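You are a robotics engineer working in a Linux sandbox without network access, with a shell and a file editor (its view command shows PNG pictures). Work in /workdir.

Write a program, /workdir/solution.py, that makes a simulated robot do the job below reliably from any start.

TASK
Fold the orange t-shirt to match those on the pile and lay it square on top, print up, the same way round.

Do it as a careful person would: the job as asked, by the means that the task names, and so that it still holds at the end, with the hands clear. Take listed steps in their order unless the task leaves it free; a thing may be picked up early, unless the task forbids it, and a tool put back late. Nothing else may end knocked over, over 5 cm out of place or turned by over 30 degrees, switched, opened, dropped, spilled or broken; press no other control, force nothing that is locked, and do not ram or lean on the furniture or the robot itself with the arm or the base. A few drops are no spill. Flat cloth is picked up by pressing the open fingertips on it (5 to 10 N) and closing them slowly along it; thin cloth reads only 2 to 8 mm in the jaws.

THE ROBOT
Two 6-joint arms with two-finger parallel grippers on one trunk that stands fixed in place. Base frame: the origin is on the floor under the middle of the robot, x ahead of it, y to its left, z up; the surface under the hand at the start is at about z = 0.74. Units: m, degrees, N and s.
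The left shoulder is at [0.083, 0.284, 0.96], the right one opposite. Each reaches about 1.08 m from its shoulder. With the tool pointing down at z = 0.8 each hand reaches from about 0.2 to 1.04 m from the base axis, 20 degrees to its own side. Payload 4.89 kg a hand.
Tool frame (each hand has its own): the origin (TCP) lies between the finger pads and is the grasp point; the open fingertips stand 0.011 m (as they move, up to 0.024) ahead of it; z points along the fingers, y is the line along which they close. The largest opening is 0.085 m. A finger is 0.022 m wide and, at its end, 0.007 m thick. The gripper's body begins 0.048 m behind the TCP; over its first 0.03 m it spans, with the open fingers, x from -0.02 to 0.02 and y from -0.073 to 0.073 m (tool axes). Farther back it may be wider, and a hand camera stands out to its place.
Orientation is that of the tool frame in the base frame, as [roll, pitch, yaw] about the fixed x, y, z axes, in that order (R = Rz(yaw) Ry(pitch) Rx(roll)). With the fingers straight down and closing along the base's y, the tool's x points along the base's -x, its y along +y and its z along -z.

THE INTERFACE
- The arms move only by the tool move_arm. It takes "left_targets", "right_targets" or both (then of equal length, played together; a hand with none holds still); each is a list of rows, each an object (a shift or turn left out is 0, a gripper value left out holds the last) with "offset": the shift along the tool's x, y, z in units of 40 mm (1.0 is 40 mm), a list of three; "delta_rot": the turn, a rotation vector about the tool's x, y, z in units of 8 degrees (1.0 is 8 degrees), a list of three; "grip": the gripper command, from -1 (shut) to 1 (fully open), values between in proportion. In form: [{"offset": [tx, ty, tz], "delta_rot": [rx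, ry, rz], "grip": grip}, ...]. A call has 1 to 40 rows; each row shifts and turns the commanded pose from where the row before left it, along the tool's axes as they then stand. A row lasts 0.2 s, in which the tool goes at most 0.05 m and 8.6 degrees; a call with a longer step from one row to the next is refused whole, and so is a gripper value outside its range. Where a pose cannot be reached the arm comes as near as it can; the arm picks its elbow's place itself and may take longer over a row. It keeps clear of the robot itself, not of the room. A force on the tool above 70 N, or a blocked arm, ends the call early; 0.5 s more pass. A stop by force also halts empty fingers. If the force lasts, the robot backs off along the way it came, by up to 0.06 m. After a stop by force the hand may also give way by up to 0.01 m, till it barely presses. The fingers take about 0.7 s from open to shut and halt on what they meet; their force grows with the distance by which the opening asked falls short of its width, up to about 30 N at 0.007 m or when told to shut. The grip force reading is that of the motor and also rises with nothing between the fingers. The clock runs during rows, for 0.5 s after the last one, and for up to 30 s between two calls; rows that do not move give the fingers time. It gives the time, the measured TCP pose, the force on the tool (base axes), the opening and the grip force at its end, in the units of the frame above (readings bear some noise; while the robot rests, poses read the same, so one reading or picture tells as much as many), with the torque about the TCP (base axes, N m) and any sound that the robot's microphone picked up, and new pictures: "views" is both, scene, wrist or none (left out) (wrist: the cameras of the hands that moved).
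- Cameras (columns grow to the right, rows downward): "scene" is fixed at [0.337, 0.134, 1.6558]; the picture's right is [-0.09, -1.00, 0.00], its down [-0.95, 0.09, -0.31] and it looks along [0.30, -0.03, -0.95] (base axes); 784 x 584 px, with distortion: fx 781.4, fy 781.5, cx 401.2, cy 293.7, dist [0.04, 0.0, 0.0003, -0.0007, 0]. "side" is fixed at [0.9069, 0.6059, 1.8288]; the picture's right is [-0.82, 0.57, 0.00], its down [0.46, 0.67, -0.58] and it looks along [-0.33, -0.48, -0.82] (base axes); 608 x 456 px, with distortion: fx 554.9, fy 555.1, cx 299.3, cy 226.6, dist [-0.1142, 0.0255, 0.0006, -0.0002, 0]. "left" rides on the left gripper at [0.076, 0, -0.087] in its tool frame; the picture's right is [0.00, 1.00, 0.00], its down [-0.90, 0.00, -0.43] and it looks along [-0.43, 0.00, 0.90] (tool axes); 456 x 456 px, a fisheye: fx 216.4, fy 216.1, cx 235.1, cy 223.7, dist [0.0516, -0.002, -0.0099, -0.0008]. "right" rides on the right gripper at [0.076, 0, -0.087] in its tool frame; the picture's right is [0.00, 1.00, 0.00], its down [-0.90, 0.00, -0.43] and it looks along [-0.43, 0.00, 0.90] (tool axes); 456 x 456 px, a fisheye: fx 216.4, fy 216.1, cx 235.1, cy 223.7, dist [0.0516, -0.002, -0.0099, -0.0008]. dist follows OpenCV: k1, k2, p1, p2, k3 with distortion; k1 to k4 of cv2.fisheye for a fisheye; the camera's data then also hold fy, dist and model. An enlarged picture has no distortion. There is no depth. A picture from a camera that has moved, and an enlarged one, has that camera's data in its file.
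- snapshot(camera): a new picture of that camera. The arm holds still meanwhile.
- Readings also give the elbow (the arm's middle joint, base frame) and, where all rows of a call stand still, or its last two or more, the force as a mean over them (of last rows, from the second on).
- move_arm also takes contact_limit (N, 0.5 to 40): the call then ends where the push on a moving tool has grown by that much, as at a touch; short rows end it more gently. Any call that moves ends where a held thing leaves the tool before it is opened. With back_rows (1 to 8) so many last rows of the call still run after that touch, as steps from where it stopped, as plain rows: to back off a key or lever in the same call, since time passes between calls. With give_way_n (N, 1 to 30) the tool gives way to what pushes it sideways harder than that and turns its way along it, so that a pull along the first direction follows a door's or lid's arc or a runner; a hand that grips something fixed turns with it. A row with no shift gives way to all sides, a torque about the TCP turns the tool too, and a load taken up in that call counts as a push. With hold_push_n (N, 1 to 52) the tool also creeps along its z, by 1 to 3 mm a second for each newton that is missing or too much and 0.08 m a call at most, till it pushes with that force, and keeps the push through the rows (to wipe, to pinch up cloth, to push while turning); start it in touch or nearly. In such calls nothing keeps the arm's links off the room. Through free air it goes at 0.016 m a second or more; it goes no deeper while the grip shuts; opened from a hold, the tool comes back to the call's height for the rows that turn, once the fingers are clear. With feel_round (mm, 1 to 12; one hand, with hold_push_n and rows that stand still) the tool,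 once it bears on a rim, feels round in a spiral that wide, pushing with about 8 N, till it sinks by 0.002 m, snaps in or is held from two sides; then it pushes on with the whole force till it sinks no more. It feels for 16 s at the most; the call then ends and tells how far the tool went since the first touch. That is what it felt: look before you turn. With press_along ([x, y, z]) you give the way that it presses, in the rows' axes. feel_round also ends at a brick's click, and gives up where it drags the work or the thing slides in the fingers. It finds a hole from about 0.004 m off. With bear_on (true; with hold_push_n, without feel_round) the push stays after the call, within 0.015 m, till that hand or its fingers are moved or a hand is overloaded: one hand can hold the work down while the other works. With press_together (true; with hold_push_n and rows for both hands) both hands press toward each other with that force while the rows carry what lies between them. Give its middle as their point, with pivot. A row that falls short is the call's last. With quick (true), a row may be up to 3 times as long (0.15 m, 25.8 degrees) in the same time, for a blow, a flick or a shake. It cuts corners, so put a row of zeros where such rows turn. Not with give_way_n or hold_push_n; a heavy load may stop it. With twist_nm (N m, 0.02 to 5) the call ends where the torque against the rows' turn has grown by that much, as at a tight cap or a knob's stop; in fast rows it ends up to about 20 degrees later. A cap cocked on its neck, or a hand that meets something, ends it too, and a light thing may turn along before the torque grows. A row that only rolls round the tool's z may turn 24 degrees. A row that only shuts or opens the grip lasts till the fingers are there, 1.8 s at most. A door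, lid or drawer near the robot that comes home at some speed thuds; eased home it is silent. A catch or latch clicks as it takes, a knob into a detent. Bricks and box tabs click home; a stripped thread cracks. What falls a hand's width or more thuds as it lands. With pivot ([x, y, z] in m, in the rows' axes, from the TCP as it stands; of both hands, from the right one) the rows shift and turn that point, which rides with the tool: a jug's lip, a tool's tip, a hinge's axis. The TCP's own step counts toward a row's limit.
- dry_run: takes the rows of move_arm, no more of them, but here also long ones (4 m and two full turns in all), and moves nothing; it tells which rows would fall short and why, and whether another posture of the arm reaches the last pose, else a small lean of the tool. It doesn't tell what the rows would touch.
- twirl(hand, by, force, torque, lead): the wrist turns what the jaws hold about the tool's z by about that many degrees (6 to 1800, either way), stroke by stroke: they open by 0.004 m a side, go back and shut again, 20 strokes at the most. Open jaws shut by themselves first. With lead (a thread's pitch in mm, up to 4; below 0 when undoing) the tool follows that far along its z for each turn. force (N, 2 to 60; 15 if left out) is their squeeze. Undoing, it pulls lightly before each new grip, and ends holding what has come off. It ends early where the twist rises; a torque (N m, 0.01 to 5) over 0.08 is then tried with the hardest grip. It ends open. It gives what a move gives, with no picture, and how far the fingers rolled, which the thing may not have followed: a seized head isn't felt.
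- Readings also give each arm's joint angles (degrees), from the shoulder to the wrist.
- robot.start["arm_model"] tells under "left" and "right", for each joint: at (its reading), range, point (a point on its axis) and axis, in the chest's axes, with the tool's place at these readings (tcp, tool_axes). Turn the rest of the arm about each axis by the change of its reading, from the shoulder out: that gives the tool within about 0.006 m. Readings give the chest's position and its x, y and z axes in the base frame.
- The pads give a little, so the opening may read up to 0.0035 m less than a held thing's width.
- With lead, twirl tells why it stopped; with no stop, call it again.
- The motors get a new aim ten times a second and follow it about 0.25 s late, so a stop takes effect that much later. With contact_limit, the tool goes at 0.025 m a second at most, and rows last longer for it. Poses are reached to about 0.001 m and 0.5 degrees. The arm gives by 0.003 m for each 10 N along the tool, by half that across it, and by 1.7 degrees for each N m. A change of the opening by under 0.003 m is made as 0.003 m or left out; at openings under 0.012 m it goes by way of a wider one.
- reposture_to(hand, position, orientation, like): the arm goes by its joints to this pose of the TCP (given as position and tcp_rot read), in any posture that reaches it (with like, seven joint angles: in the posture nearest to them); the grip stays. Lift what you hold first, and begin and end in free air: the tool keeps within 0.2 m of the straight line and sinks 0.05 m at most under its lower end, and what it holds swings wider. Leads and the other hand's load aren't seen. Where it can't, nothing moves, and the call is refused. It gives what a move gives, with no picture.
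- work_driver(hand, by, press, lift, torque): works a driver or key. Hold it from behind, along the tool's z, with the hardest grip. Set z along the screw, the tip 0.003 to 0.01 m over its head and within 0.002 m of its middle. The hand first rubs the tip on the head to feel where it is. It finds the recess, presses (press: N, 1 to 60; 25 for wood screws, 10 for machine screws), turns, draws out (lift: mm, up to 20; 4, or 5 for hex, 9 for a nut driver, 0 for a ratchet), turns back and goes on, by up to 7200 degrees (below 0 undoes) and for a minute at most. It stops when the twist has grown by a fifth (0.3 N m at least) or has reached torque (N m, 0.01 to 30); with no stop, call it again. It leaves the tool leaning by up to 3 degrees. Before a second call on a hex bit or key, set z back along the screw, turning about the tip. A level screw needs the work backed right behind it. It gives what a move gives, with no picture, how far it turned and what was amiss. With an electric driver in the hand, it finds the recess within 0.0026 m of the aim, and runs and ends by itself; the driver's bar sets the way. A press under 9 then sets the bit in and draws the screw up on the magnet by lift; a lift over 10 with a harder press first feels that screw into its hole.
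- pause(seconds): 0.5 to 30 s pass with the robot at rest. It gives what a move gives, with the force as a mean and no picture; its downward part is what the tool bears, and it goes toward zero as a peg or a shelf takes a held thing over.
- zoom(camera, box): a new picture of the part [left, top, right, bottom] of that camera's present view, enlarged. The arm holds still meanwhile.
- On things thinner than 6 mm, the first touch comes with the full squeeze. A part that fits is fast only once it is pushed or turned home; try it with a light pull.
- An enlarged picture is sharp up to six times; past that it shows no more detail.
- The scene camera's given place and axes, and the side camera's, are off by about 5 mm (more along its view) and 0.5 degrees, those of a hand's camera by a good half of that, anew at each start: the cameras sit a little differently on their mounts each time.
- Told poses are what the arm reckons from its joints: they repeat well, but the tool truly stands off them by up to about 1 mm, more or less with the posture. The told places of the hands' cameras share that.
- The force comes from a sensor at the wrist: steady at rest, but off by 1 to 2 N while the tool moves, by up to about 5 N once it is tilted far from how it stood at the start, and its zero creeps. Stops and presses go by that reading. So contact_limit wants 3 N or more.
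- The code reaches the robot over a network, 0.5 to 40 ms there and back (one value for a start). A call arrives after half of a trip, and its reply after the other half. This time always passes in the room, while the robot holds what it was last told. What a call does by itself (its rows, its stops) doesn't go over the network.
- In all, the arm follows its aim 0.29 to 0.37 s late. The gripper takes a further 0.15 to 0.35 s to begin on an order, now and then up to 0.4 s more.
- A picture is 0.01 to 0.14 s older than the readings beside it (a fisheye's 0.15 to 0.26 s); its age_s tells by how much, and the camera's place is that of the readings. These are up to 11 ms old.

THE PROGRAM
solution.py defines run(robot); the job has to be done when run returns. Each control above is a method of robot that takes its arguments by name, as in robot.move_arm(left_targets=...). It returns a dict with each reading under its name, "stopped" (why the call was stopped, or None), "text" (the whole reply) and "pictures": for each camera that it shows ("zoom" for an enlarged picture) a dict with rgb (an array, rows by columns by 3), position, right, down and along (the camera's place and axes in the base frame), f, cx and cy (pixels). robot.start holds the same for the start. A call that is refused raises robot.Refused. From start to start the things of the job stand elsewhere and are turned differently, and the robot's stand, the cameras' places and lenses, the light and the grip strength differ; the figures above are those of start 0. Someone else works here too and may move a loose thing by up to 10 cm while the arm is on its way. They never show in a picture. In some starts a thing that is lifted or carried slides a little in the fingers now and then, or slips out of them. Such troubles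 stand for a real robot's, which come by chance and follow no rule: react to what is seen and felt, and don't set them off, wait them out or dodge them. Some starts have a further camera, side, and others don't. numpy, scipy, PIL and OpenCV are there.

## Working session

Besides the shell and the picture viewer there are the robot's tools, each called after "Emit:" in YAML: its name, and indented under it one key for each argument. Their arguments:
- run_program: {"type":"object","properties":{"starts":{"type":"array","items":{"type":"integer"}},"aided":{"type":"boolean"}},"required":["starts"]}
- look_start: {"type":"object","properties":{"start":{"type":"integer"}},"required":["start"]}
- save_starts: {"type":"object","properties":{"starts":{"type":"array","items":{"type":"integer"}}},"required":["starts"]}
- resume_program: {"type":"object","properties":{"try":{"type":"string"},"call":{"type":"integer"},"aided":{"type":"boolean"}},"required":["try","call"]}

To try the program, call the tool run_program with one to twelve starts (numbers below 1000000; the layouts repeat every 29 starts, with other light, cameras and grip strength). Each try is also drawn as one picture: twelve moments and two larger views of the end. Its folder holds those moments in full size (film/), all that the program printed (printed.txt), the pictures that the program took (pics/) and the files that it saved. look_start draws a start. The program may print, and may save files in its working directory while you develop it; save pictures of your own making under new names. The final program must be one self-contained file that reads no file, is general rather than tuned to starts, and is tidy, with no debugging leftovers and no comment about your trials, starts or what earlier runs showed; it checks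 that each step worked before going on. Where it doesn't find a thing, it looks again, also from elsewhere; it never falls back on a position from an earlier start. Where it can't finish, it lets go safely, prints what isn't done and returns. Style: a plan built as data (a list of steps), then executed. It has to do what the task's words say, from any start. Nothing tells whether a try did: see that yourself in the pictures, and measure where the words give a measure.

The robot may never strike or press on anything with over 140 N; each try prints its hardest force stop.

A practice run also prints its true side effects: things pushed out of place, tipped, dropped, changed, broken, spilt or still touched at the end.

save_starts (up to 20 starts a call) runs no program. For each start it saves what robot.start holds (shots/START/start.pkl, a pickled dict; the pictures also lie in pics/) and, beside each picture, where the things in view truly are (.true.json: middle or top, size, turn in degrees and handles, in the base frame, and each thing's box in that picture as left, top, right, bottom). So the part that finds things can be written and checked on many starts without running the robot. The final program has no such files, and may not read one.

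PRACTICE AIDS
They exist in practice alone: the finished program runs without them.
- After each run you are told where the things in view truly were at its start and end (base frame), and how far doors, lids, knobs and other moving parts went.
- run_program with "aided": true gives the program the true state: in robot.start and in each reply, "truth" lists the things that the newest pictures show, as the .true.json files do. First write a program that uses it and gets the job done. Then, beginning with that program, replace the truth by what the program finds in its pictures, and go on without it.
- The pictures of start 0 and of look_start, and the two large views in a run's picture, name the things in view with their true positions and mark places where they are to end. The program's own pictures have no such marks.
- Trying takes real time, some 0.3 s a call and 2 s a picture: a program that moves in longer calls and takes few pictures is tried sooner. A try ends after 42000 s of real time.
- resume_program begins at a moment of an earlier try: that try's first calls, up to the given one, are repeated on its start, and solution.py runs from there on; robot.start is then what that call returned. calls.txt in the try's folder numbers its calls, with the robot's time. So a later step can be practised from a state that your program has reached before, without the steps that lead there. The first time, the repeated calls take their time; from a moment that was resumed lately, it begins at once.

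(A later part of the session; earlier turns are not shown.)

```bash
cd /workdir; wc -l src/*.py; cat src/a_motion.py
```

```text
  366 src/a_motion.py
  281 src/b_sight.py
  669 src/c_job.py
   17 src/emuflat.py
   10 src/mess.py
   97 src/z_dev.py
 1440 total
"""Fold the loose t-shirt like those on the pile and lay it square on top of them.

The shirt is hung from a tip, spread, laid flat with its print down, folded at the
sides and at the hem, and turned over onto the pile. PLAN, at the end, lists the steps.
Units are metres and degrees, in the base frame.
"""
from collections import Counter
from contextlib import suppress
from dataclasses import dataclass, replace
from typing import Callable, NamedTuple, Optional

import cv2
import numpy as np
from scipy import ndimage
from scipy.spatial.transform import Rotation

HANDS = ("left", "right")
SIDE = {"left": 1, "right": -1}
OTHER = {"left": "right", "right": "left"}
TABLE_Z = 0.74


class Setback(Exception):
    """A step didn't work. `resume` names the step to go on from, if not the usual one."""

    def __init__(self, what, resume=None):
        super().__init__(what)
        self.resume = resume


class Miss(Setback):
    """A pinch caught nothing, so the cloth lies as it lay."""


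def unit(vector):
    return np.asarray(vector, float) / np.linalg.norm(vector)


def heading(direction):
    return np.degrees(np.arctan2(direction[1], direction[0]))


def direction_of(angle):
    return np.array([np.cos(np.radians(angle)), np.sin(np.radians(angle))])


@dataclass(frozen=True)
class Frame:
    """Level shirt coordinates: v runs from the collar down, u across to the robot's left."""

    origin: np.ndarray
    angle: float

    @property
    def along(self):
        return direction_of(self.angle)

    @property
    def across(self):
        return direction_of(self.angle + np.copysign(90, self.along[0]))

    def at(self, u, v):
        return self.origin + np.multiply.outer(u, self.across) + np.multiply.outer(v, self.along)

    def coords(self, xy):
        return (xy - self.origin) @ self.across, (xy - self.origin) @ self.along


# ---------------------------------------------------------------- the arms

FULL_OPENING = 0.085
CAMERA_IN_TOOL = np.array([0.076, 0, -0.087])
MAX_STRETCH = 0.806     # of upper arm and forearm together, with a little to spare
MAX_LEAN = 80
ROW_SHIFT, ROW_TURN = 0.048, 8.4
ROWS_PER_CALL = 16


class Goal(NamedTuple):
    """Where a hand is to be at the end of a leg; what is None stays as it is."""

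    position: Optional[np.ndarray] = None
    rotation: Optional[Rotation] = None
    opening: Optional[float] = None


def arm_base(hand):
    return np.array([0.06, SIDE[hand] * 0.42, 0.96])


def in_reach(hand, position, rotation):
    fingers = rotation.apply([0, 0, 1])
    wrist = position - 0.242 * fingers - arm_base(hand)
    offset = np.degrees(np.arcsin(min(1, 0.134 / np.hypot(*wrist[:2]))))
    out = np.append(direction_of(heading(wrist) + SIDE[hand] * offset), 0)
    forearm_end = wrist - 0.0997 * unit(np.cross(fingers, [-out[1], out[0], 0]))
    return np.hypot(forearm_end @ out, forearm_end[2]) <= MAX_STRETCH


def pointing_down(yaw):
    return Rotation.from_euler("xyz", [180, 0, 180 + yaw], degrees=True)


def leaned(rotation, angle, towards):
    """The rotation, turned so that the fingers point `angle` towards a level direction."""
    axis = np.array([towards[1], -towards[0], 0])
    return Rotation.from_rotvec(np.radians(angle) * axis) * rotation


def lean_and_yaw(rotation):
    """A rotation as its lean (x and y of a level rotation vector) and its yaw. `posed` undoes this."""
    x, y, z = rotation.apply([0, 0, 1])
    lean = np.degrees(np.arctan2(np.hypot(x, y), -z)) * np.array([y, -x]) / (np.hypot(x, y) + 1e-12)
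    upright = Rotation.from_rotvec([*lean, 0], degrees=True).inv() * rotation
    return np.append(lean, heading(upright.apply([-1, 0, 0])))


def posed(angles):
    return Rotation.from_rotvec([*angles[:2], 0], degrees=True) * pointing_down(angles[2])


def closing_yaw(direction, near=0.0):
    """The yaw that shuts the jaws along a level line: of the two, the one nearer to `near`."""
    return (heading(direction) - near) % 180 - 90 + near


def fingertip(opening):
    """How far the fingertips stand ahead of the TCP."""
    return np.interp(opening, [0, 0.02, 0.04, 0.06, 0.085], [0.0242, 0.0243, 0.0228, 0.019, 0.011])


def lowest_part(rotation, opening):
    """How far the hand reaches down below its TCP."""
    corners = np.array([[0.011, opening / 2 + 0.007, fingertip(opening)], [0.02, 0.073, -0.048]])
    up = rotation.inv().apply([0, 0, 1])
    return max(*(corners[:, :2] @ np.abs(up[:2]) - corners[:, 2] * up[2]), 0.025 - CAMERA_IN_TOOL @ up)


def holding(hand, xy, z, rotation, floor=TABLE_Z):
    """The goal that has the fingertips at a place, leaning out as far as the reach asks."""
    outward = unit(xy - arm_base(hand)[:2])
    for lean in range(0, MAX_LEAN + 1, 2):
        turned = leaned(rotation, lean, outward)
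        position = np.append(xy, z) - turned.apply([0, 0, fingertip(0)])
        position[2] = max(position[2], floor + 0.003 + lowest_part(turned, 0.03))
        if in_reach(hand, position, turned):
            return Goal(position, turned)
    return None


def touching(xy, z, rotation, opening):
    """The goal that has the fingertips over a place and the hand's lowest part at height z."""
    position = np.append(xy, 0) - rotation.apply([0, 0, fingertip(opening)])
    position[2] = z + lowest_part(rotation, opening)
    return Goal(position, rotation, opening)


def parked(hand):
    return Goal(np.array([0.45, SIDE[hand] * 0.52, 1.15]), pointing_down(0), FULL_OPENING)


def viewing(hand, xy, height):
    """The goal that has the hand's camera over a place, leaning out as far as the reach asks."""
    outward = unit(xy - arm_base(hand)[:2])
    for lean in range(0, MAX_LEAN + 1, 3):
        tilt = leaned(Rotation.identity(), lean, outward)
        rotation = tilt * pointing_down(0)
        position = np.append(xy, TABLE_Z) + tilt.apply([0, 0, height]) - rotation.apply(CAMERA_IN_TOOL)
        if in_reach(hand, position, rotation):
            return Goal(position, rotation, FULL_OPENING)
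    return None


class Arms:
    """Moves the hands through goals in the base frame."""

    def __init__(self, robot):
        self.robot = robot
        self.reading = robot.start
        self.aim = {hand: self.measured(hand) for hand in HANDS}

    def measured(self, hand):
        rotation = Rotation.from_euler("xyz", self.reading[hand + "_tcp_rot"], degrees=True)
        return Goal(np.array(self.reading[hand + "_position"], float), rotation)

    def tip(self, hand):
        return self.aim[hand].position + self.aim[hand].rotation.apply([0, 0, fingertip(0)])

    def span(self):
        return np.linalg.norm(self.tip("left") - self.tip("right"))

    def opening(self, hand):
        return self.reading[hand + "_gripper_width"]

    def shifted(self, hand, shift):
        """A goal shifted by that much, or by as much of it as the reach allows."""
        position, rotation, _ = self.aim[hand]
        parts = (part for part in np.linspace(1, 0, 11) if in_reach(hand, position + part * shift, rotation))
        return Goal(position + next(parts, 0) * shift)

    def slid(self, hand, shift):
        """A goal with the fingertips shifted on the level, leaning out further if the reach asks."""
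        position, rotation, _ = self.aim[hand]
        tip, floor = self.tip(hand), position[2] - lowest_part(rotation, 0.03) - 0.003
        return holding(hand, tip[:2] + shift, tip[2] + 0.002, rotation, floor) or Goal()

    def raised(self, hand, height):
        """A goal that much higher, drawn back along the fingers where the reach asks."""
        position, rotation, _ = self.aim[hand]
        position = position + [0, 0, height]
        inward = unit(arm_base(hand) - position) * [1, 1, 0]
        for _ in range(30):
            if in_reach(hand, position, rotation):
                break
            position = position + 0.005 * inward
        return Goal(position)

    def rows(self, legs):
        """Each hand's rows for the legs, and the goals at which they end. No wrist turns through its back."""
        hands = [hand for hand in HANDS if any(hand in leg for leg in legs)]
        rows = {hand: [] for hand in hands}
        now = {hand: self.aim[hand] for hand in hands}
        for leg in legs:
            moves, count = {}, leg.get("rows", 1)
            for hand in hands:
                goal = leg.get(hand, Goal())
                if goal is None:
                    raise Setback(f"the {hand} hand can't reach where it has to go")
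                start, turned, _ = now[hand]
                shift = np.zeros(3) if goal.position is None else goal.position - start
                turn = np.zeros(3) if goal.rotation is None else lean_and_yaw(goal.rotation) - lean_and_yaw(turned)
                moves[hand] = shift, turn, goal.opening
                size = max(np.linalg.norm(shift) / ROW_SHIFT, (np.hypot(*turn[:2]) + abs(turn[2])) / ROW_TURN)
                count = max(count, int(np.ceil(size / leg.get("pace", 1) - 1e-6)))
            for hand, (shift, turn, opening) in moves.items():
                start, turned, _ = now[hand]
                angles = lean_and_yaw(turned)
                for done in range(1, count + 1):
                    following = posed(angles + turn * done / count)
                    row = {"offset": (turned.inv().apply(shift) / count / 0.04).round(9).tolist(),
                           "delta_rot": ((turned.inv() * following).as_rotvec(degrees=True) / 8).round(9).tolist()}
                    if opening is not None:
                        row["grip"] = 2 * opening / FULL_OPENING - 1
                    rows[hand].append(row)
                    turned = following
                now[hand] = Goal(start + shift, turned)
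        return rows, now

    def move(self, *legs, **options):
        """Play legs, each {hand: Goal}, with "rows" (at least so many) and "pace" (up to 3).

        Tells whether a contact_limit ended the move; any other stop is a setback.
        """
        rows, ends = self.rows(legs)
        if any(leg.get("pace", 1) > 1 for leg in legs):
            options["quick"] = True
        count = len(next(iter(rows.values())))
        size = int(np.ceil(count / np.ceil(count / ROWS_PER_CALL)))
        for first in range(0, count, size):
            targets = {hand + "_targets": rows[hand][first:first + size] for hand in rows}
            try:
                self.reading = self.robot.move_arm(**targets, **options)
                stop = self.reading["stopped"]
            except self.robot.Refused as refusal:
                self.reading = self.robot.pause(seconds=0.5)
                stop = f"a move was refused: {refusal}"
            if stop:
                self.aim.update({hand: self.measured(hand) for hand in rows})
                if "contact_limit" in options and "force" in stop:
                    return True
                raise Setback(stop)
        self.check_arrival(ends)
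        return False

    def check_arrival(self, ends):
        """Take the goals as the new aims, as far as the hands have got to them."""
        short = []
        for hand, end in ends.items():
            there = self.measured(hand)
            shift = np.linalg.norm(there.position - end.position)
            turn = np.degrees((there.rotation.inv() * end.rotation).magnitude())
            if shift > 0.015 or turn > 3:
                self.aim[hand] = there
            else:
                in_the_air = end.position[2] > TABLE_Z + 0.1
                self.aim[hand] = end._replace(position=there.position) if in_the_air else end
            if shift > 0.04 or turn > 12:
                short.append(hand)
        if short:
            raise Setback(f"the {' and the '.join(short)} hand fell short")

    def check_grip(self, hands, trouble=Setback):
        empty = [hand for hand in hands if self.opening(hand) < 0.0004]
        if empty:
            raise trouble(f"no cloth in the {' and the '.join(empty)} hand")

    def park(self, hands=HANDS):
        """Take the hands up and out to their sides, open."""
        self.move({hand: self.raised(hand, max(0, 0.92 - self.tip(hand)[2])) for hand in hands},
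                  {**{hand: parked(hand) for hand in hands}, "pace": 2})


@dataclass
class Bite:
    """A pinch: where the jaws meet, the yaws that will do, how much cloth lies there, and the most lean."""

    point: np.ndarray
    yaws: tuple
    opening: float = 0.035
    thickness: float = 0.0
    floor: float = TABLE_Z
    max_lean: int = 45


def bite_goal(hand, bite):
    """The goal with both open fingertips on the cloth, leaning about their line if need be; None if out of reach."""
    for yaw, lean in sorted(((yaw, lean) for yaw in bite.yaws for lean in range(0, bite.max_lean + 1, 3)),
                            key=lambda pair: pair[1] + 0.25 * abs(pair[0] - bite.yaws[0])):
        towards = direction_of(yaw)
        towards *= np.sign(towards @ (bite.point - arm_base(hand)[:2]))
        rotation = leaned(pointing_down(yaw), lean, towards)
        goal = touching(bite.point, bite.floor + bite.thickness, rotation, bite.opening)
        if in_reach(hand, goal.position + [0, 0, 0.01], rotation):
            return goal
    return None


def pinch(arms, bites, aside=None):
    """Press the open fingertips on the cloth and shut them along it. Gives the upright rotations to carry it with.

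    `aside` has a goal for the other hand, if that has to go out of the way.
    """
    goals = {hand: bite_goal(hand, bite) for hand, bite in bites.items()}
    if not all(goals.values()):
        raise Setback("the cloth lies out of reach")

    def above(height):
        return {hand: goal._replace(position=goal.position - goal.rotation.apply([0, 0, height]))
                for hand, goal in goals.items()}

    arms.move({**above(0.11), **(aside or {}), "pace": 2})
    arms.move(above(0.015), goals, {hand: Goal() for hand in goals},
              {hand: Goal(opening=0.013 + 2 * bites[hand].thickness) for hand in goals})
    grown = {hand: fingertip(0) - fingertip(bite.opening) for hand, bite in bites.items()}
    arms.move({hand: Goal(goals[hand].position + [0, 0, grown[hand] + 0.0005], opening=0) for hand in goals},
              {hand: Goal(opening=0) for hand in goals})
    arms.check_grip(goals, Miss)
    return {hand: pointing_down(lean_and_yaw(goal.rotation)[2]) for hand, goal in goals.items()}


def pinch_alone(arms, hand, bite):
    return pinch(arms, {hand: bite}, {OTHER[hand]: parked(OTHER[hand])})


def let_go(arms, hands, onward=None):
    """Open the jaws and draw them up.

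    `onward` gives each hand a level direction: jaws that shut along it first stroke the pinched edge down that way.
    """
    jaws = {hand: arms.aim[hand].rotation.apply([0, 1, 0])[:2] for hand in hands}
    strokers = [hand for hand in onward or () if abs(jaws[hand] @ onward[hand]) > 0.6]
    legs = [{hand: Goal(opening=0.022 if hand in strokers else 0.04) for hand in hands}]
    if strokers:
        legs += [{}, {hand: arms.slid(hand, 0.04 * onward[hand]) for hand in strokers}]
    arms.move(*legs)
    arms.move({hand: arms.raised(hand, 0.09)._replace(opening=0.04) for hand in hands})
```

```bash
cd /workdir; cat src/b_sight.py
```

```text
# ---------------------------------------------------------------- the pictures

# Half the outline of the flat shirt, as (u, v) from the middle between the neck's ends.
NECK, CUFF, HEM = (0.053, 0.0), (0.267, 0.122), (0.173, 0.476)
GEAR_V = 0.115          # of the gear in its print
DIAGONAL = np.hypot(CUFF[0] + HEM[0], HEM[1] - CUFF[1])


def outline(*corners, spacing=0.01):
    """Points along a run of the shirt's edge and along its mirror image, as arrays u and v."""
    runs = [np.linspace(a, b, max(2, int(np.hypot(*np.subtract(a, b)) / spacing)), endpoint=False)
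            for a, b in zip(corners, corners[1:])]
    u, v = np.vstack(runs).T
    return np.array([np.r_[u, -u], np.r_[v, v]])


COLLAR_EDGE = outline((0, 0.01), (0.02, 0.01), NECK, (0.11, 0.027))
SIDE_EDGE = outline((HEM[0], 0.25), (HEM[0], 0.44))
HEM_EDGE = outline((0.09, HEM[1]), (0, HEM[1]))


def one_side(edge, side):
    return edge[:, side * edge[0] > 0]


def project(picture, points):
    """Column and row of points in a hand camera's fisheye picture, and their angle off its axis."""
    rays = points - np.asarray(picture["position"])
    x, y, z = (rays @ np.asarray(picture[axis]) for axis in ("right", "down", "along"))
    radius = np.hypot(x, y) + 1e-9
    angle = np.arctan2(radius, z)
    scale = angle * np.polyval([*picture["dist"][::-1], 1], angle ** 2) / radius
    return picture["f"] * x * scale + picture["cx"], picture["fy"] * y * scale + picture["cy"], angle


class Map:
    """A hand camera's picture redrawn as a square map of the level plane at height z."""

    def __init__(self, picture, middle, half, z, cell=0.002):
        self.picture, self.z, self.cell = picture, z, cell
        self.corner = np.asarray(middle, float) - half
        count = int(2 * half / cell)
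        self.xy = self.corner + cell * np.indices((count, count)).transpose(1, 2, 0)
        column, row, angle = project(picture, np.dstack([self.xy, np.full((count, count), z)]))
        right, down = (column - picture["cx"]) / picture["f"], (row - picture["cy"]) / picture["f"]
        clear_of_fingers = (down < 0.11) | (down < 0.45) & (np.abs(right) < 0.27)
        self.seen = (angle < 1.02) & (row > 1) & clear_of_fingers
        image = cv2.GaussianBlur(np.asarray(picture["rgb"], np.float32), (0, 0), 0.6)
        self.rgb = cv2.remap(image, column.astype(np.float32), row.astype(np.float32), cv2.INTER_LINEAR)
        red, green, blue = self.rgb.transpose(2, 0, 1)
        self.redness = (red - blue) / (red + green + blue + 20)
        self.orange = self.seen & (self.redness > 0.17) & (green > blue)

    def sample(self, layer, xy):
        cells = np.moveaxis((xy - self.corner) / self.cell, -1, 0)
        values = ndimage.map_coordinates(layer, cells.reshape(2, -1), output=float, order=1, mode="nearest")
        return values.reshape(cells.shape[1:])

    def inside(self, points):
        """The cells within the convex hull of some points."""
        hull = cv2.convexHull(np.round((points - self.corner) / self.cell)[:, ::-1].astype(np.int32))
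        return cv2.fillConvexPoly(np.zeros(self.seen.shape, np.uint8), hull, 1) > 0

    def cover(self, xy, z):
        """The cells that a convex thing hides, from the map's plane up to height z."""
        camera = np.asarray(self.picture["position"])
        top = camera[:2] + (xy - camera[:2]) * (camera[2] - self.z) / (camera[2] - z)
        return self.inside(np.vstack([xy, top]))


class Patch:
    """The biggest patch of cloth in a map, among the allowed cells."""

    def __init__(self, plane, allowed=True):
        self.plane = plane
        orange = ndimage.binary_opening(plane.orange & allowed)
        labels, count = ndimage.label(ndimage.binary_fill_holes(ndimage.binary_closing(orange, iterations=2)))
        sizes = np.bincount(labels.ravel())[1:] * plane.cell ** 2
        if count == 0 or sizes.max() < 0.008:
            raise Setback("the shirt isn't to be seen")
        self.mask = labels == sizes.argmax() + 1
        self.area = sizes.max()
        self.print_area = np.sum(ndimage.binary_erosion(self.mask, iterations=3) & ~orange) * plane.cell ** 2
        self.points = plane.xy[self.mask]
        self.middle = self.points.mean(axis=0)
        depth = ndimage.distance_transform_edt(self.mask) - ndimage.distance_transform_edt(~self.mask)
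        self.depth_map = (depth - 0.5 * np.sign(depth)) * plane.cell

    def depth(self, xy):
        """How far points lie inside the cloth's edge; below zero outside it."""
        return self.plane.sample(self.depth_map, xy)

    def tip(self, distances):
        """The tip where a measure of the cloth's points is greatest, and the way in from it."""
        nearby = np.linalg.norm(self.points - self.points[distances.argmax()], axis=1) < 0.05
        point = self.points[nearby & (distances > distances.max() - 0.003)].mean(axis=0)
        return point, unit(self.points[nearby].mean(axis=0) - point)

    def fit(self, guess, edge, shift=0.06, turn=20):
        """The frame near a guess that lays the shirt's edge on the cloth's."""
        u, v = edge
        for _ in range(4):
            steps = np.linspace(-1, 1, 9)
            pivot = guess.at(0, v.mean())
            shifts = shift * np.dstack(np.meshgrid(steps, steps)).reshape(-1, 2)
            frames = [Frame(pivot - v.mean() * direction_of(angle), angle) for angle in guess.angle + turn * steps]
            points = np.array([frame.at(u, v) for frame in frames])[:, None] + shifts[None, :, None]
            misfit = np.mean(np.minimum(np.abs(self.depth(points)), max(0.015, shift / 2)) ** 2, axis=2)
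            i, j = np.unravel_index(misfit.argmin(), misfit.shape)
            guess, shift, turn = Frame(frames[i].origin + shifts[j], frames[i].angle), shift / 3, turn / 3
        return guess

    def misfit(self, frame, edge):
        """How far the cloth's edge lies from a piece of the shirt's, on average."""
        return np.sqrt(np.mean(self.depth(frame.at(*edge)) ** 2))

    def sides(self, frame, v):
        """The least and the greatest u of the cloth at about v."""
        us, vs = frame.coords(self.points)
        us = us[np.abs(vs - v) < 0.006]
        if not len(us):
            raise Setback("the shirt is shorter than it should be")
        return us.min(), us.max()

    def ends(self, frame, u):
        """The least and the greatest v of the cloth at about u."""
        us, vs = frame.coords(self.points)
        vs = vs[np.abs(us - u) < 0.006]
        if not len(vs):
            raise Setback("the shirt is narrower than it should be")
        return vs.min(), vs.max()


def hem_corners(cloth):
    """The hem's corners, each with the way in from it, for the hand on its side; None unless the hem lies open."""
    edge = outline((HEM[0], HEM[1] - 0.17), HEM, (0, HEM[1]))
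    fits = []
    for angle in range(0, 360, 20):
        frame = Frame(cloth.middle, angle)
        u, v = frame.coords(cloth.points)
        hem = np.percentile(v, 96)
        frame = cloth.fit(Frame(frame.at(u[v > hem - 0.15].mean(), hem - HEM[1]), angle), edge)
        if cloth.misfit(frame, edge) < 0.008 and frame.coords(cloth.points)[1].max() < HEM[1] + 0.03:
            fits.append(frame)
    if not fits:
        return None
    body = min(fits, key=lambda frame: cloth.misfit(frame, edge))
    u, v = body.coords(cloth.points)
    return {hand: cloth.tip((v + SIDE[hand] * u) * (v > HEM[1] - 0.06)) for hand in HANDS}


def print_pattern(angle, cell):
    """How pale the chest is round the print's gear, with the text towards `angle`."""
    count = int(0.1 / cell)
    xy = cell * (np.indices((2 * count + 1,) * 2).transpose(1, 2, 0) - count)
    u, v = Frame(np.zeros(2), angle).coords(xy)
    text = (np.abs(v - 0.052) < 0.008) & (np.abs(u) < 0.042) | (np.abs(v - 0.074) < 0.008) & (np.abs(u) < 0.061)
    pale = ndimage.gaussian_filter((np.hypot(u, v) < 0.034) + 0.6 * text, 0.003 / cell)
    chest = (np.abs(u) < 0.08) & (np.hypot(u, v) < 0.095)
    pale = (pale - pale[chest].mean()) * chest
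    return (pale / np.sum(pale ** 2)).astype(np.float32)


def find_print(plane, angles):
    """The frame at the gear of the print that matches best, and how well it does (about 1)."""
    pale = np.where(plane.seen, np.clip(1 - plane.redness / 0.4, 0, 1), 1).astype(np.float32)
    ringed = ndimage.uniform_filter(plane.orange.astype(np.float32), int(0.15 / plane.cell)) > 0.5
    border = int(0.1 / plane.cell)
    ringed &= np.pad(np.ones(np.subtract(pale.shape, 2 * border), bool), border)
    best = Frame(plane.corner, 0.0), 0.0
    for angle in angles:
        match = cv2.filter2D(pale, -1, print_pattern(angle, plane.cell)) * ringed
        if match.max() > best[1]:
            best = Frame(plane.xy[np.unravel_index(match.argmax(), match.shape)], angle), match.max()
    return best


def rise_of(spots, pictures, z):
    """How far above height z a thing lies that two pictures show at these spots of that plane, and where."""
    cameras = [np.asarray(picture["position"]) for picture in pictures]
    slopes = [(spot - camera[:2]) / (camera[2] - z) for spot, camera in zip(spots, cameras)]
    apart = slopes[0] - slopes[1]
    rise = (spots[0] - spots[1]) @ apart / (apart @ apart)
    return rise, spots[0] - rise * slopes[0]


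@dataclass(frozen=True)
class Pile:
    """The pile: the frame at its middle, its size and the height of its top."""

    frame: Frame
    width: float
    length: float
    top: float

    def corners(self, margin=0.0):
        return self.frame.at(np.array([1, 1, -1, -1]) * (self.width / 2 + margin),
                             np.array([1, -1, -1, 1]) * (self.length / 2 + margin))

    def distance(self, xy):
        u, v = self.frame.coords(xy)
        return np.hypot(np.maximum(np.abs(u) - self.width / 2, 0), np.maximum(np.abs(v) - self.length / 2, 0))

    def moved(self, shift):
        return replace(self, frame=Frame(self.frame.origin + shift, self.frame.angle))


def spot_print(pictures, z):
    """The frame at the gear of the clearest print, anywhere in the pictures."""
    found = [find_print(Map(picture, (0.65, 0), 0.75, z, 0.005), range(0, 360, 10)) for picture in pictures]
    gear, match = max(found, key=lambda pair: pair[1])
    if match < 0.5:
        raise Setback("the pile isn't to be seen")
    return gear


def place_print(pictures, near, z):
    """The frame at the gear and its height, from two pictures of one camera. `near` and z are guesses."""
    found = [find_print(Map(picture, near.origin, 0.27, z), near.angle + np.arange(-30, 31, 3))
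             for picture in pictures]
    if min(match for _, match in found) < 0.5:
        raise Setback("the pile's print isn't to be seen")
    gears = [find_print(Map(picture, gear.origin, 0.115, z, 0.001), gear.angle + np.arange(-3, 3.1))[0]
             for picture, (gear, _) in zip(pictures, found)]
    rise, spot = rise_of([gear.origin for gear in gears], pictures, z)
    if not TABLE_Z < z + rise < TABLE_Z + 0.2:
        raise Setback("the two pictures of the pile don't agree")
    return Frame(spot, np.mean([gear.angle for gear in gears])), z + rise


def measure_pile(picture, gear, top):
    """The pile as a picture from above shows it. Its middle line is taken between the print's and the outline's."""
    plane = Map(picture, gear.origin, 0.2, top - 0.015)
    u, v = gear.coords(plane.xy)
    cloth = Patch(plane, (np.abs(u) < 0.14) & (np.abs(v) < 0.16))
    right, left = np.median([cloth.sides(gear, v) for v in np.linspace(-0.08, 0.04, 7)], axis=0)
    collars, folds = np.transpose([cloth.ends(gear, u) for u in np.linspace(-0.06, 0.06, 7)])
    collar, fold = collars.min(), np.median(folds)
    middle = gear.at((left + right) / 4, (collar + fold) / 2)
    return Pile(Frame(middle, gear.angle), left - right, fold - collar, top)


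def bulge(edge):
    """How far an edge, given as evenly spaced distances, stands out beyond its own straight course."""
    places = np.arange(len(edge))
    first, second = np.triu_indices(len(edge), 1)
    level = edge - places * np.median((edge[second] - edge[first]) / (second - first))
    return level.max() - np.median(level)


def measure_stack(picture, pile):
    """How far the shirt on the pile reaches over its edges, and how far anything sticks out of it."""
    cloth = Patch(Map(picture, pile.frame.origin, 0.3, pile.top + 0.017))
    right, left = np.transpose([cloth.sides(pile.frame, v) for v in np.linspace(-0.11, 0.11, 23)])
    fold = np.array([cloth.ends(pile.frame, u)[1] for u in np.linspace(-0.08, 0.08, 17)])
    farthest = np.abs(pile.frame.coords(cloth.points)).max(axis=1)
    return max(farthest - (pile.width / 2, pile.length / 2)), max(bulge(left), bulge(-right), bulge(fold))


def find_table(pictures, on_it):
    """The table's least and greatest (x, y): the first long straight edges round a point on it."""
    cell = 0.004
    planes = [Map(picture, on_it, 1.2, TABLE_Z, cell) for picture in pictures]
    middle = len(planes[0].seen) // 2
    bounds = np.array([on_it - 1.2, on_it + 1.2])
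    for axis, width in ((0, 0.45), (1, 0.15)):
        band = slice(middle - int(width / cell), middle + int(width / cell))
        contrast = 0
        for plane in planes:
            bare = plane.seen & ~ndimage.binary_dilation(plane.orange, iterations=12)
            image = np.moveaxis(np.where(bare[..., None], np.log(plane.rgb + 10), np.nan), axis, 0)[:, band]
            step = np.ma.masked_invalid(np.roll(image, 1, axis=0) - np.roll(image, -1, axis=0))
            typical = np.abs(np.ma.median(step, axis=1).filled(0)) * (step.count(axis=1) > 30)
            contrast = np.maximum(contrast, typical.max(axis=1))
        for end, way in enumerate((-1, 1)):
            edges = np.flatnonzero(contrast[middle::way] > 0.1)
            if len(edges):
                bounds[end, axis] = on_it[axis] + way * (edges[0] + 1) * cell
    return bounds
```

```bash
cd /workdir; sed -n 1,360p src/c_job.py
```

```text
# ---------------------------------------------------------------- the job

TOLERANCE = 0.025       # of the folded shirt's size and edges
MAX_BULGE = 0.015       # of what sticks out of it
MAX_SKEW = 9
PILE_GUESS = TABLE_Z + 0.06
SETTLING = 0.005        # the folded shirt grows by this much each way as it is turned over
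MAX_LAYS, MAX_PULLS = 2, 3


class Job:
    """What is known of the table, the pile and the shirt."""

    def __init__(self, robot):
        self.robot = robot
        self.arms = Arms(robot)
        self.pile_hand, self.free_hand = HANDS
        self.table = None       # its least and greatest (x, y)
        self.pile = None
        self.home = None        # where the pile lay before the hands pushed it
        self.work = None        # the frame in which the shirt is to be spread
        self.folding = None     # the frame in which it is to be folded
        self.seen = None        # the shirt's patch at the last look
        self.shirt = None       # the frame in which it lies
        self.span = self.grips = None   # how the folded shirt is held
        self.corners = None     # for each hand, a corner of the hem and the way in from it
        self.surveys = self.lays = self.pulls = 0

    def picture(self, hand):
        return self.robot.snapshot(camera=hand)["pictures"][hand]

    def look(self, hand, xy, height, park=True):
        """A picture from one hand's camera; the other hand goes out of the way unless it holds the shirt."""
        other = {OTHER[hand]: parked(OTHER[hand])} if park else {}
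        self.arms.move({hand: viewing(hand, xy, height), **other, "pace": 2}, {hand: Goal()})
        return self.picture(hand)

    def cloth(self, picture, xy, z=TABLE_Z + 0.004):
        """The loose shirt in a picture."""
        plane = Map(picture, xy, 0.45, z)
        self.seen = Patch(plane, ~plane.cover(self.pile.corners(0.012), self.pile.top))
        return self.seen

    def see(self, xy, height=0.52, z=TABLE_Z + 0.004):
        return self.cloth(self.look(self.free_hand, xy, height), xy, z)

    def see_folds(self):
        """The part-folded shirt. If its neck has been drawn aside, its frame turns to follow."""
        cloth = self.see(self.shirt.at(0, 0.23), z=TABLE_Z + 0.007)
        neck = cloth.fit(self.shirt, COLLAR_EDGE)
        if cloth.misfit(neck, COLLAR_EDGE) > 0.012:
            raise Setback("the collar isn't where it was")
        if np.linalg.norm(neck.origin - self.shirt.origin) > 0.02:
            self.shirt = Frame(neck.origin, heading(self.shirt.at(0, HEM[1]) - neck.origin))
        return cloth

    def see_print(self, near, z):
        """The gear on top of the pile, its height, and a picture from right above it."""
        places = near.origin - [0, SIDE[self.pile_hand] * 0.16], near.origin
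        pictures = [self.look(self.pile_hand, xy, 0.42) for xy in places][::-1]
        return *place_print(pictures, near, z), pictures[0]

    def see_pile(self, near, z):
        gear, top, picture = self.see_print(near, z)
        if self.pile and top > self.pile.top + 0.012:
            raise Setback("the shirt lies on the pile", "take it off the pile")
        self.pile = measure_pile(picture, gear, top)

    def on_table(self, xy, margin):
        return np.all((xy > self.table[0] + margin) & (xy < self.table[1] - margin), axis=-1)

    def tip_bite(self, hand, measure):
        """A pinch of the tip at which a measure of the shirt's points is greatest, of those the hand can get at."""
        points = self.seen.points
        free = self.on_table(points, 0.01) & (self.pile.distance(points) > 0.04)
        free &= np.linalg.norm(points - arm_base(hand)[:2], axis=1) < 1.05
        if not free.any():
            raise Setback(f"the {hand} hand can't get at the shirt")
        tip, inward = self.seen.tip(np.where(free, measure, -np.inf))
        return Bite(tip + 0.014 * inward, tuple(closing_yaw(inward) + turn for turn in (0, 30, -30, 60, -60)))


def held(frame, span, v, z, grips, floor=TABLE_Z):
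    """A leg with the fingertips of both hands level, `span` apart across a frame."""
    return {hand: holding(hand, frame.at(SIDE[hand] * span / 2, v), z, grips[hand], floor) for hand in HANDS}


def fold_over(arms, grips, ends, land):
    """Carry a pinched edge over its crease in an arc and lay it down, `land` above the table."""
    starts = {hand: arms.tip(hand)[:2] for hand in grips}
    legs = []
    for part in np.linspace(0, 1, 9)[1:]:
        way = (1 - np.cos(np.pi * part)) / 2
        rise = 0.19 * np.sin(np.pi * part) + 0.235 * (1 - abs(2 * way - 1))
        legs.append({})
        for hand, start in starts.items():
            run = ends[hand] - start
            z = TABLE_Z + part * land + rise * np.linalg.norm(run)
            legs[-1][hand] = holding(hand, start + way * run, z, grips[hand])
    arms.move(*legs)
    arms.check_grip(grips)
    let_go(arms, grips, {hand: unit(ends[hand] - start) for hand, start in starts.items()})


# ---- finding things

def choose_frame(job, widths, bites, pile_later):
    """The frame that has the shirt on the table, clear of the pile and best within reach.

    `widths` gives its half width at some v, and `bites` the (u, v) that the left hand has to get at.
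    Its collar points the other way than those on the pile, as it is turned over at the end.
    """
    u, v = np.array([(u, v) for v, half in widths for u in np.linspace(-half, half, 5)]).T
    bites = np.array(bites)
    necks = np.dstack(np.meshgrid(np.arange(0.25, 1, 0.01), np.arange(-0.45, 0.45, 0.01))).reshape(-1, 1, 2)
    straight = 0 if job.pile.frame.along[0] < 0 else 180
    best, least = None, np.inf
    for turn in range(-20, 21, 5):
        frame = Frame(np.zeros(2), straight + turn)
        points = necks + frame.at(u, v)
        off_table = np.maximum(job.table[0] - points, points - job.table[1]).max(axis=(1, 2))
        cost = 40 * np.maximum(off_table + 0.025, 0) + 10 * np.maximum(off_table + 0.08, 0) ** 2
        cost += 20 * np.maximum(0.08 - job.pile.distance(points).min(axis=1), 0) + 0.002 * abs(turn)
        cost += 20 * np.maximum(0.19 - pile_later.distance(necks[:, 0] + frame.at(0, 0.12)), 0)
        for hand in HANDS:
            places = necks + frame.at(SIDE[hand] * bites[:, 0], bites[:, 1])
            reach = np.linalg.norm(places - arm_base(hand)[:2], axis=2)
            cost += np.sum(12 * (reach - np.clip(reach, 0.42, 0.86)) ** 2 + 0.5 * (reach - 0.65) ** 2, axis=1)
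        if cost.min() < least:
            best, least = Frame(necks[cost.argmin(), 0], frame.angle), cost.min()
    return best


def choose_frames(job):
    """Choose where to spread the shirt and where to fold it."""
    way, distance = push_needed(job)
    ends = [(0.08, 0), (0.08, HEM[1])]
    job.work = choose_frame(job, ((0, 0.1), (0.12, 0.27), (0.27, 0.27), (0.42, 0.27), HEM[::-1]),
                            [*ends, (0, 0.16)], job.pile)
    across = (-0.25, 0.13) if job.work.along[0] > 0 else (-0.16, 0.45)
    job.folding = choose_frame(job, ((0, 0.1), (0.08, 0.22), (0.2, 0.23), (0.25, 0.18), HEM[::-1]),
                               [*ends, across], job.pile.moved(distance * way))


def overview(job):
    """A picture of the table from each hand, from another place each time."""
    x, y = ((0.55, 0.35), (0.65, 0.25), (0.5, 0.48))[job.surveys % 3]
    job.surveys += 1
    job.arms.move({hand: Goal(np.array([x, SIDE[hand] * y, 1.3]), pointing_down(0), FULL_OPENING)
                   for hand in HANDS}, {"left": Goal()})
    return {hand: job.picture(hand) for hand in HANDS}


def survey(job):
    """Find the pile, the table and the loose shirt, and choose where to work."""
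    pictures = overview(job)
    gear = spot_print(pictures.values(), PILE_GUESS)
    job.pile_hand, job.free_hand = HANDS if gear.origin[1] > 0 else HANDS[::-1]
    job.pile = None
    job.see_pile(gear, PILE_GUESS)
    cloth = job.cloth(pictures[job.free_hand], np.array([0.65, 0]))
    job.table = find_table(pictures.values(), (gear.origin + cloth.middle) / 2)
    job.table[1, 0] = min(job.table[1, 0], job.table[0, 0] + 0.75)
    choose_frames(job)
    return "take a tip"


def take_off_pile(job):
    """Feel for the top of the pile, pinch the shirt that lies there and put it on the table."""
    arms, hand, pile = job.arms, job.pile_hand, job.pile
    choose_frames(job)
    bite = Bite(pile.frame.at(0, 0.06), (closing_yaw(pile.frame.along), 0), 0.04, floor=pile.top + 0.06)
    arms.move({hand: bite_goal(hand, replace(bite, floor=pile.top + 0.17)), OTHER[hand]: parked(OTHER[hand])},
              {hand: bite_goal(hand, bite)})
    if not arms.move({hand: bite_goal(hand, replace(bite, floor=pile.top - 0.01))}, contact_limit=4):
        raise Setback("the pile isn't where it was")
    position, rotation, _ = arms.aim[hand]
    pinch(arms, {hand: replace(bite, floor=position[2] - lowest_part(rotation, bite.opening))})
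    arms.move({hand: arms.raised(hand, 0.42)})
    arms.check_grip([hand])
    put_down(job)


def find_shirt(job):
    """Look for the pile and the shirt anew."""
    with suppress(Setback):
        job.see_pile(job.pile.frame, job.pile.top)
    choose_frames(job)
    pictures = overview(job)
    for hand in (job.free_hand, job.pile_hand):
        with suppress(Setback):
            if job.cloth(pictures[hand], np.array([0.65, 0.2 * SIDE[hand]])).area > 0.02:
                return
    raise Setback("it isn't to be seen on the table", "take it off the pile")


# ---- spreading the shirt

def take_tip(job):
    """Pinch the tip that sticks out farthest, unless the hem lies open already."""
    hand = job.free_hand
    cloth = job.see(job.seen.middle, 0.45)
    job.corners = hem_corners(cloth)
    if job.corners and job.pulls < MAX_PULLS:
        return "pull it straight"
    offsets = cloth.points - cloth.middle
    pinch(job.arms, {hand: job.tip_bite(hand, np.linalg.norm(offsets, axis=1) + 0.2 * SIDE[hand] * offsets[:, 1])})
    job.lays = job.pulls = 0
    return None


def take_opposite_tip(job):
    """Hang the shirt from the held tip, trail it onto the table and pinch its far end."""
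    arms, hand = job.arms, job.free_hand
    down = pointing_down(closing_yaw(job.work.across) - 55)

    def over(u, height):
        return {hand: holding(hand, job.work.at(SIDE[hand] * u, 0.16), TABLE_Z + height, down)}

    arms.move({hand: arms.raised(hand, 0.2)}, over(-0.25, 0.62))
    arms.move(over(-0.19, 0.56), over(0.1, 0.47), over(0.37, 0.24))
    arms.check_grip([hand])
    middle = job.work.at(-SIDE[hand] * 0.08, 0.16)
    cloth = job.cloth(job.look(job.pile_hand, middle, 0.36, park=False), middle)
    distances = np.linalg.norm(cloth.points - arms.tip(hand)[:2], axis=1)
    pinch(arms, {job.pile_hand: job.tip_bite(job.pile_hand, distances)})


def lay_out(job):
    """Stretch the shirt between the held tips and draw it down onto the table."""
    arms, work = job.arms, job.work
    yaw = closing_yaw(work.across)
    grips = {job.pile_hand: pointing_down(yaw), job.free_hand: pointing_down(yaw - 90)}
    high = TABLE_Z + 0.39
    start = next((v for v in np.arange(0.45, 0.3, -0.01) if all(held(work, 0.54, v, high, grips).values())), 0.3)
    arms.move({hand: arms.raised(hand, 0.12) for hand in HANDS},
              held(work, np.clip(arms.span(), 0.22, 0.47), start, high, grips))
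    apart = np.append((DIAGONAL + 0.01 - arms.span()) / 2 * work.across, 0)
    arms.move({hand: arms.shifted(hand, SIDE[hand] * apart) for hand in HANDS}, contact_limit=3)
    arms.check_grip(HANDS)
    path = ((start - 0.1, 0.305, 0.008), (0.1, 0.07, 0.008), (0.07, 0.016, 0.02))
    arms.move(*[held(work, arms.span() - slack, v, TABLE_Z + height, grips) for v, height, slack in path])
    arms.check_grip(HANDS)
    let_go(arms, HANDS)
    job.lays += 1


def see_hem(job):
    """See that the hem lies open. If the shirt lies doubled instead, take its loose tip and the crease's far end."""
    cloth = job.see(job.work.at(0, 0.24))
    job.corners = hem_corners(cloth)
    if job.corners:
        return None
    if job.lays >= MAX_LAYS:
        raise Setback("the shirt hasn't come open", "take a tip")
    u, v = job.work.coords(cloth.points)
    hand = "left" if u[v.argmax()] > 0 else "right"
    outward = SIDE[hand] * u
    pinch(job.arms, {hand: job.tip_bite(hand, v + 0.3 * outward),
                     OTHER[hand]: job.tip_bite(OTHER[hand], -outward - 0.5 * v)})
    return "lay it out"


def take_hem(job):
    """Pinch the hem's corners. Gives the span to hold them at."""
    hem = job.corners["left"][0] - job.corners["right"][0]
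    yaws = closing_yaw(hem, heading(hem) - 90), closing_yaw(hem[::-1] * (1, -1))
    pinch(job.arms, {hand: Bite(corner + 0.018 * inward, yaws) for hand, (corner, inward) in job.corners.items()})
    return min(np.linalg.norm(hem), 2 * HEM[0]) - 0.03


def pull_straight(job):
    """Lift the shirt by the hem's corners, so that its creases fall out, and draw it down flat."""
    arms, span = job.arms, take_hem(job)
    job.pulls += 1
    grips = dict.fromkeys(HANDS, pointing_down(closing_yaw(job.folding.across)))
    legs = [held(job.folding, span, v, TABLE_Z + height, grips)
            for v, height in ((-0.056, 0.48), (0.034, 0.43), (0.424, 0.07), (0.454, 0.014))]
    arms.move(legs[0])
    arms.move(*legs[1:])
    arms.check_grip(HANDS)
    let_go(arms, HANDS)


def swap_corners(job):
    """Turn the hem a quarter round and lay it down there, so that each hand can take the other's corner."""
    arms, span, side = job.arms, take_hem(job), SIDE[job.free_hand]
    middle = np.array([max(0.62, job.table[0, 0] + 0.2), 0])
    for turn, y, height in ((0, 0.15, 0.48), (90, 0.32, 0.48), (90, 0.19, 0.24), (90, 0.08, 0.07), (90, -0.01, 0.014)):
        frame = Frame(middle + (0, side * y), -side * turn * 0.999)
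        arms.move(held(frame, span, 0, TABLE_Z + height, dict.fromkeys(HANDS, pointing_down(frame.angle))))
    arms.check_grip(HANDS)
    places = {OTHER[hand]: arms.tip(hand)[:2] for hand in HANDS}
    let_go(arms, HANDS)
    cloth = job.see(middle + (0, side * 0.15))
    outside = {hand: place + 0.1 * (unit(place - frame.origin) - (0, side)) for hand, place in places.items()}
    job.corners = {hand: cloth.tip(-np.linalg.norm(cloth.points - outside[hand], axis=1)) for hand in HANDS}


def check_flat(job):
    """See that the shirt lies flat with its print down, and find the line from its neck to its hem."""
    cloth = job.see(job.folding.at(0, 0.23))
    edges = [COLLAR_EDGE, one_side(SIDE_EDGE, 1), one_side(SIDE_EDGE, -1), HEM_EDGE]
    body = cloth.fit(job.folding, np.hstack(edges))
    print_up = cloth.print_area > 0.002
    if not print_up and max(cloth.misfit(body, edge) for edge in edges) < 0.015:
        neck = cloth.fit(body, COLLAR_EDGE, 0.02, 8).origin
        job.shirt = Frame(neck, heading(body.at(0, HEM[1]) - neck))
        return None
    job.corners = hem_corners(cloth)
    if not job.corners or job.pulls >= MAX_PULLS:
        raise Setback("the shirt doesn't lie flat with its print down", "take a tip")
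    if print_up:
        swap_corners(job)
    return "pull it straight"


# ---- folding it

def edge_point(job, side, v, inset):
    """The point a little inside the shirt's edge, on the side of that hand."""
    edge = max(SIDE[side] * np.array(job.seen.sides(job.shirt, v)))
    return job.shirt.at(SIDE[side] * (edge - inset), v)


def cuff_bite(job, side):
    """A pinch just below the point of a sleeve that lies farthest out."""
    shirt, cloth = job.shirt, job.seen
    u, v = shirt.coords(cloth.points)
    point, _ = cloth.tip(np.where(np.abs(v - CUFF[1]) < 0.045, SIDE[side] * u, -1))
    yaw = closing_yaw(shirt.across)
    return Bite(edge_point(job, side, shirt.coords(point)[1] + 0.012, 0.013), (yaw, yaw + SIDE[side] * 30))


def take_side(job, side, hem):
    """Pinch one side by its cuff and by its hem's corner. Gives the grips.

    The hand from the other side takes whichever is nearer. If that is the cuff, it goes first
    and then leans away, to let the other arm pass.
    """
    arms, shirt, other = job.arms, job.shirt, OTHER[side]
    corner = Bite(edge_point(job, side, hem - 0.025, 0.013), (closing_yaw(shirt.across),))
    if shirt.along[0] < 0:
        return pinch(arms, {side: cuff_bite(job, side), other: corner})
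    waiting = holding(side, shirt.at(SIDE[side] * 0.2, 0.4), TABLE_Z + 0.42, pointing_down(corner.yaws[0]))
    arms.move({side: waiting, other: parked(other), "pace": 2})
    away = unit(SIDE[side] * shirt.across + 0.25 * shirt.along)
    grip = leaned(pinch(arms, {other: cuff_bite(job, side)})[other], 33, away)
    arms.move({other: holding(other, arms.tip(other)[:2], TABLE_Z + 0.012, grip)})
    return {other: grip, **pinch(arms, {side: corner})}


def fold_side(job, side, land):
    """Lay one side over towards the middle, along the line where the pile's shirts have their side."""
    cloth = job.see_folds()
    shirt, out, half = job.shirt, SIDE[side], job.pile.width / 2
    grips = take_side(job, side, cloth.ends(shirt, out * 0.14)[1])
    top, bottom = shirt.at(out * (half + 0.01), 0.14), shirt.at(out * half, 0.45)
```

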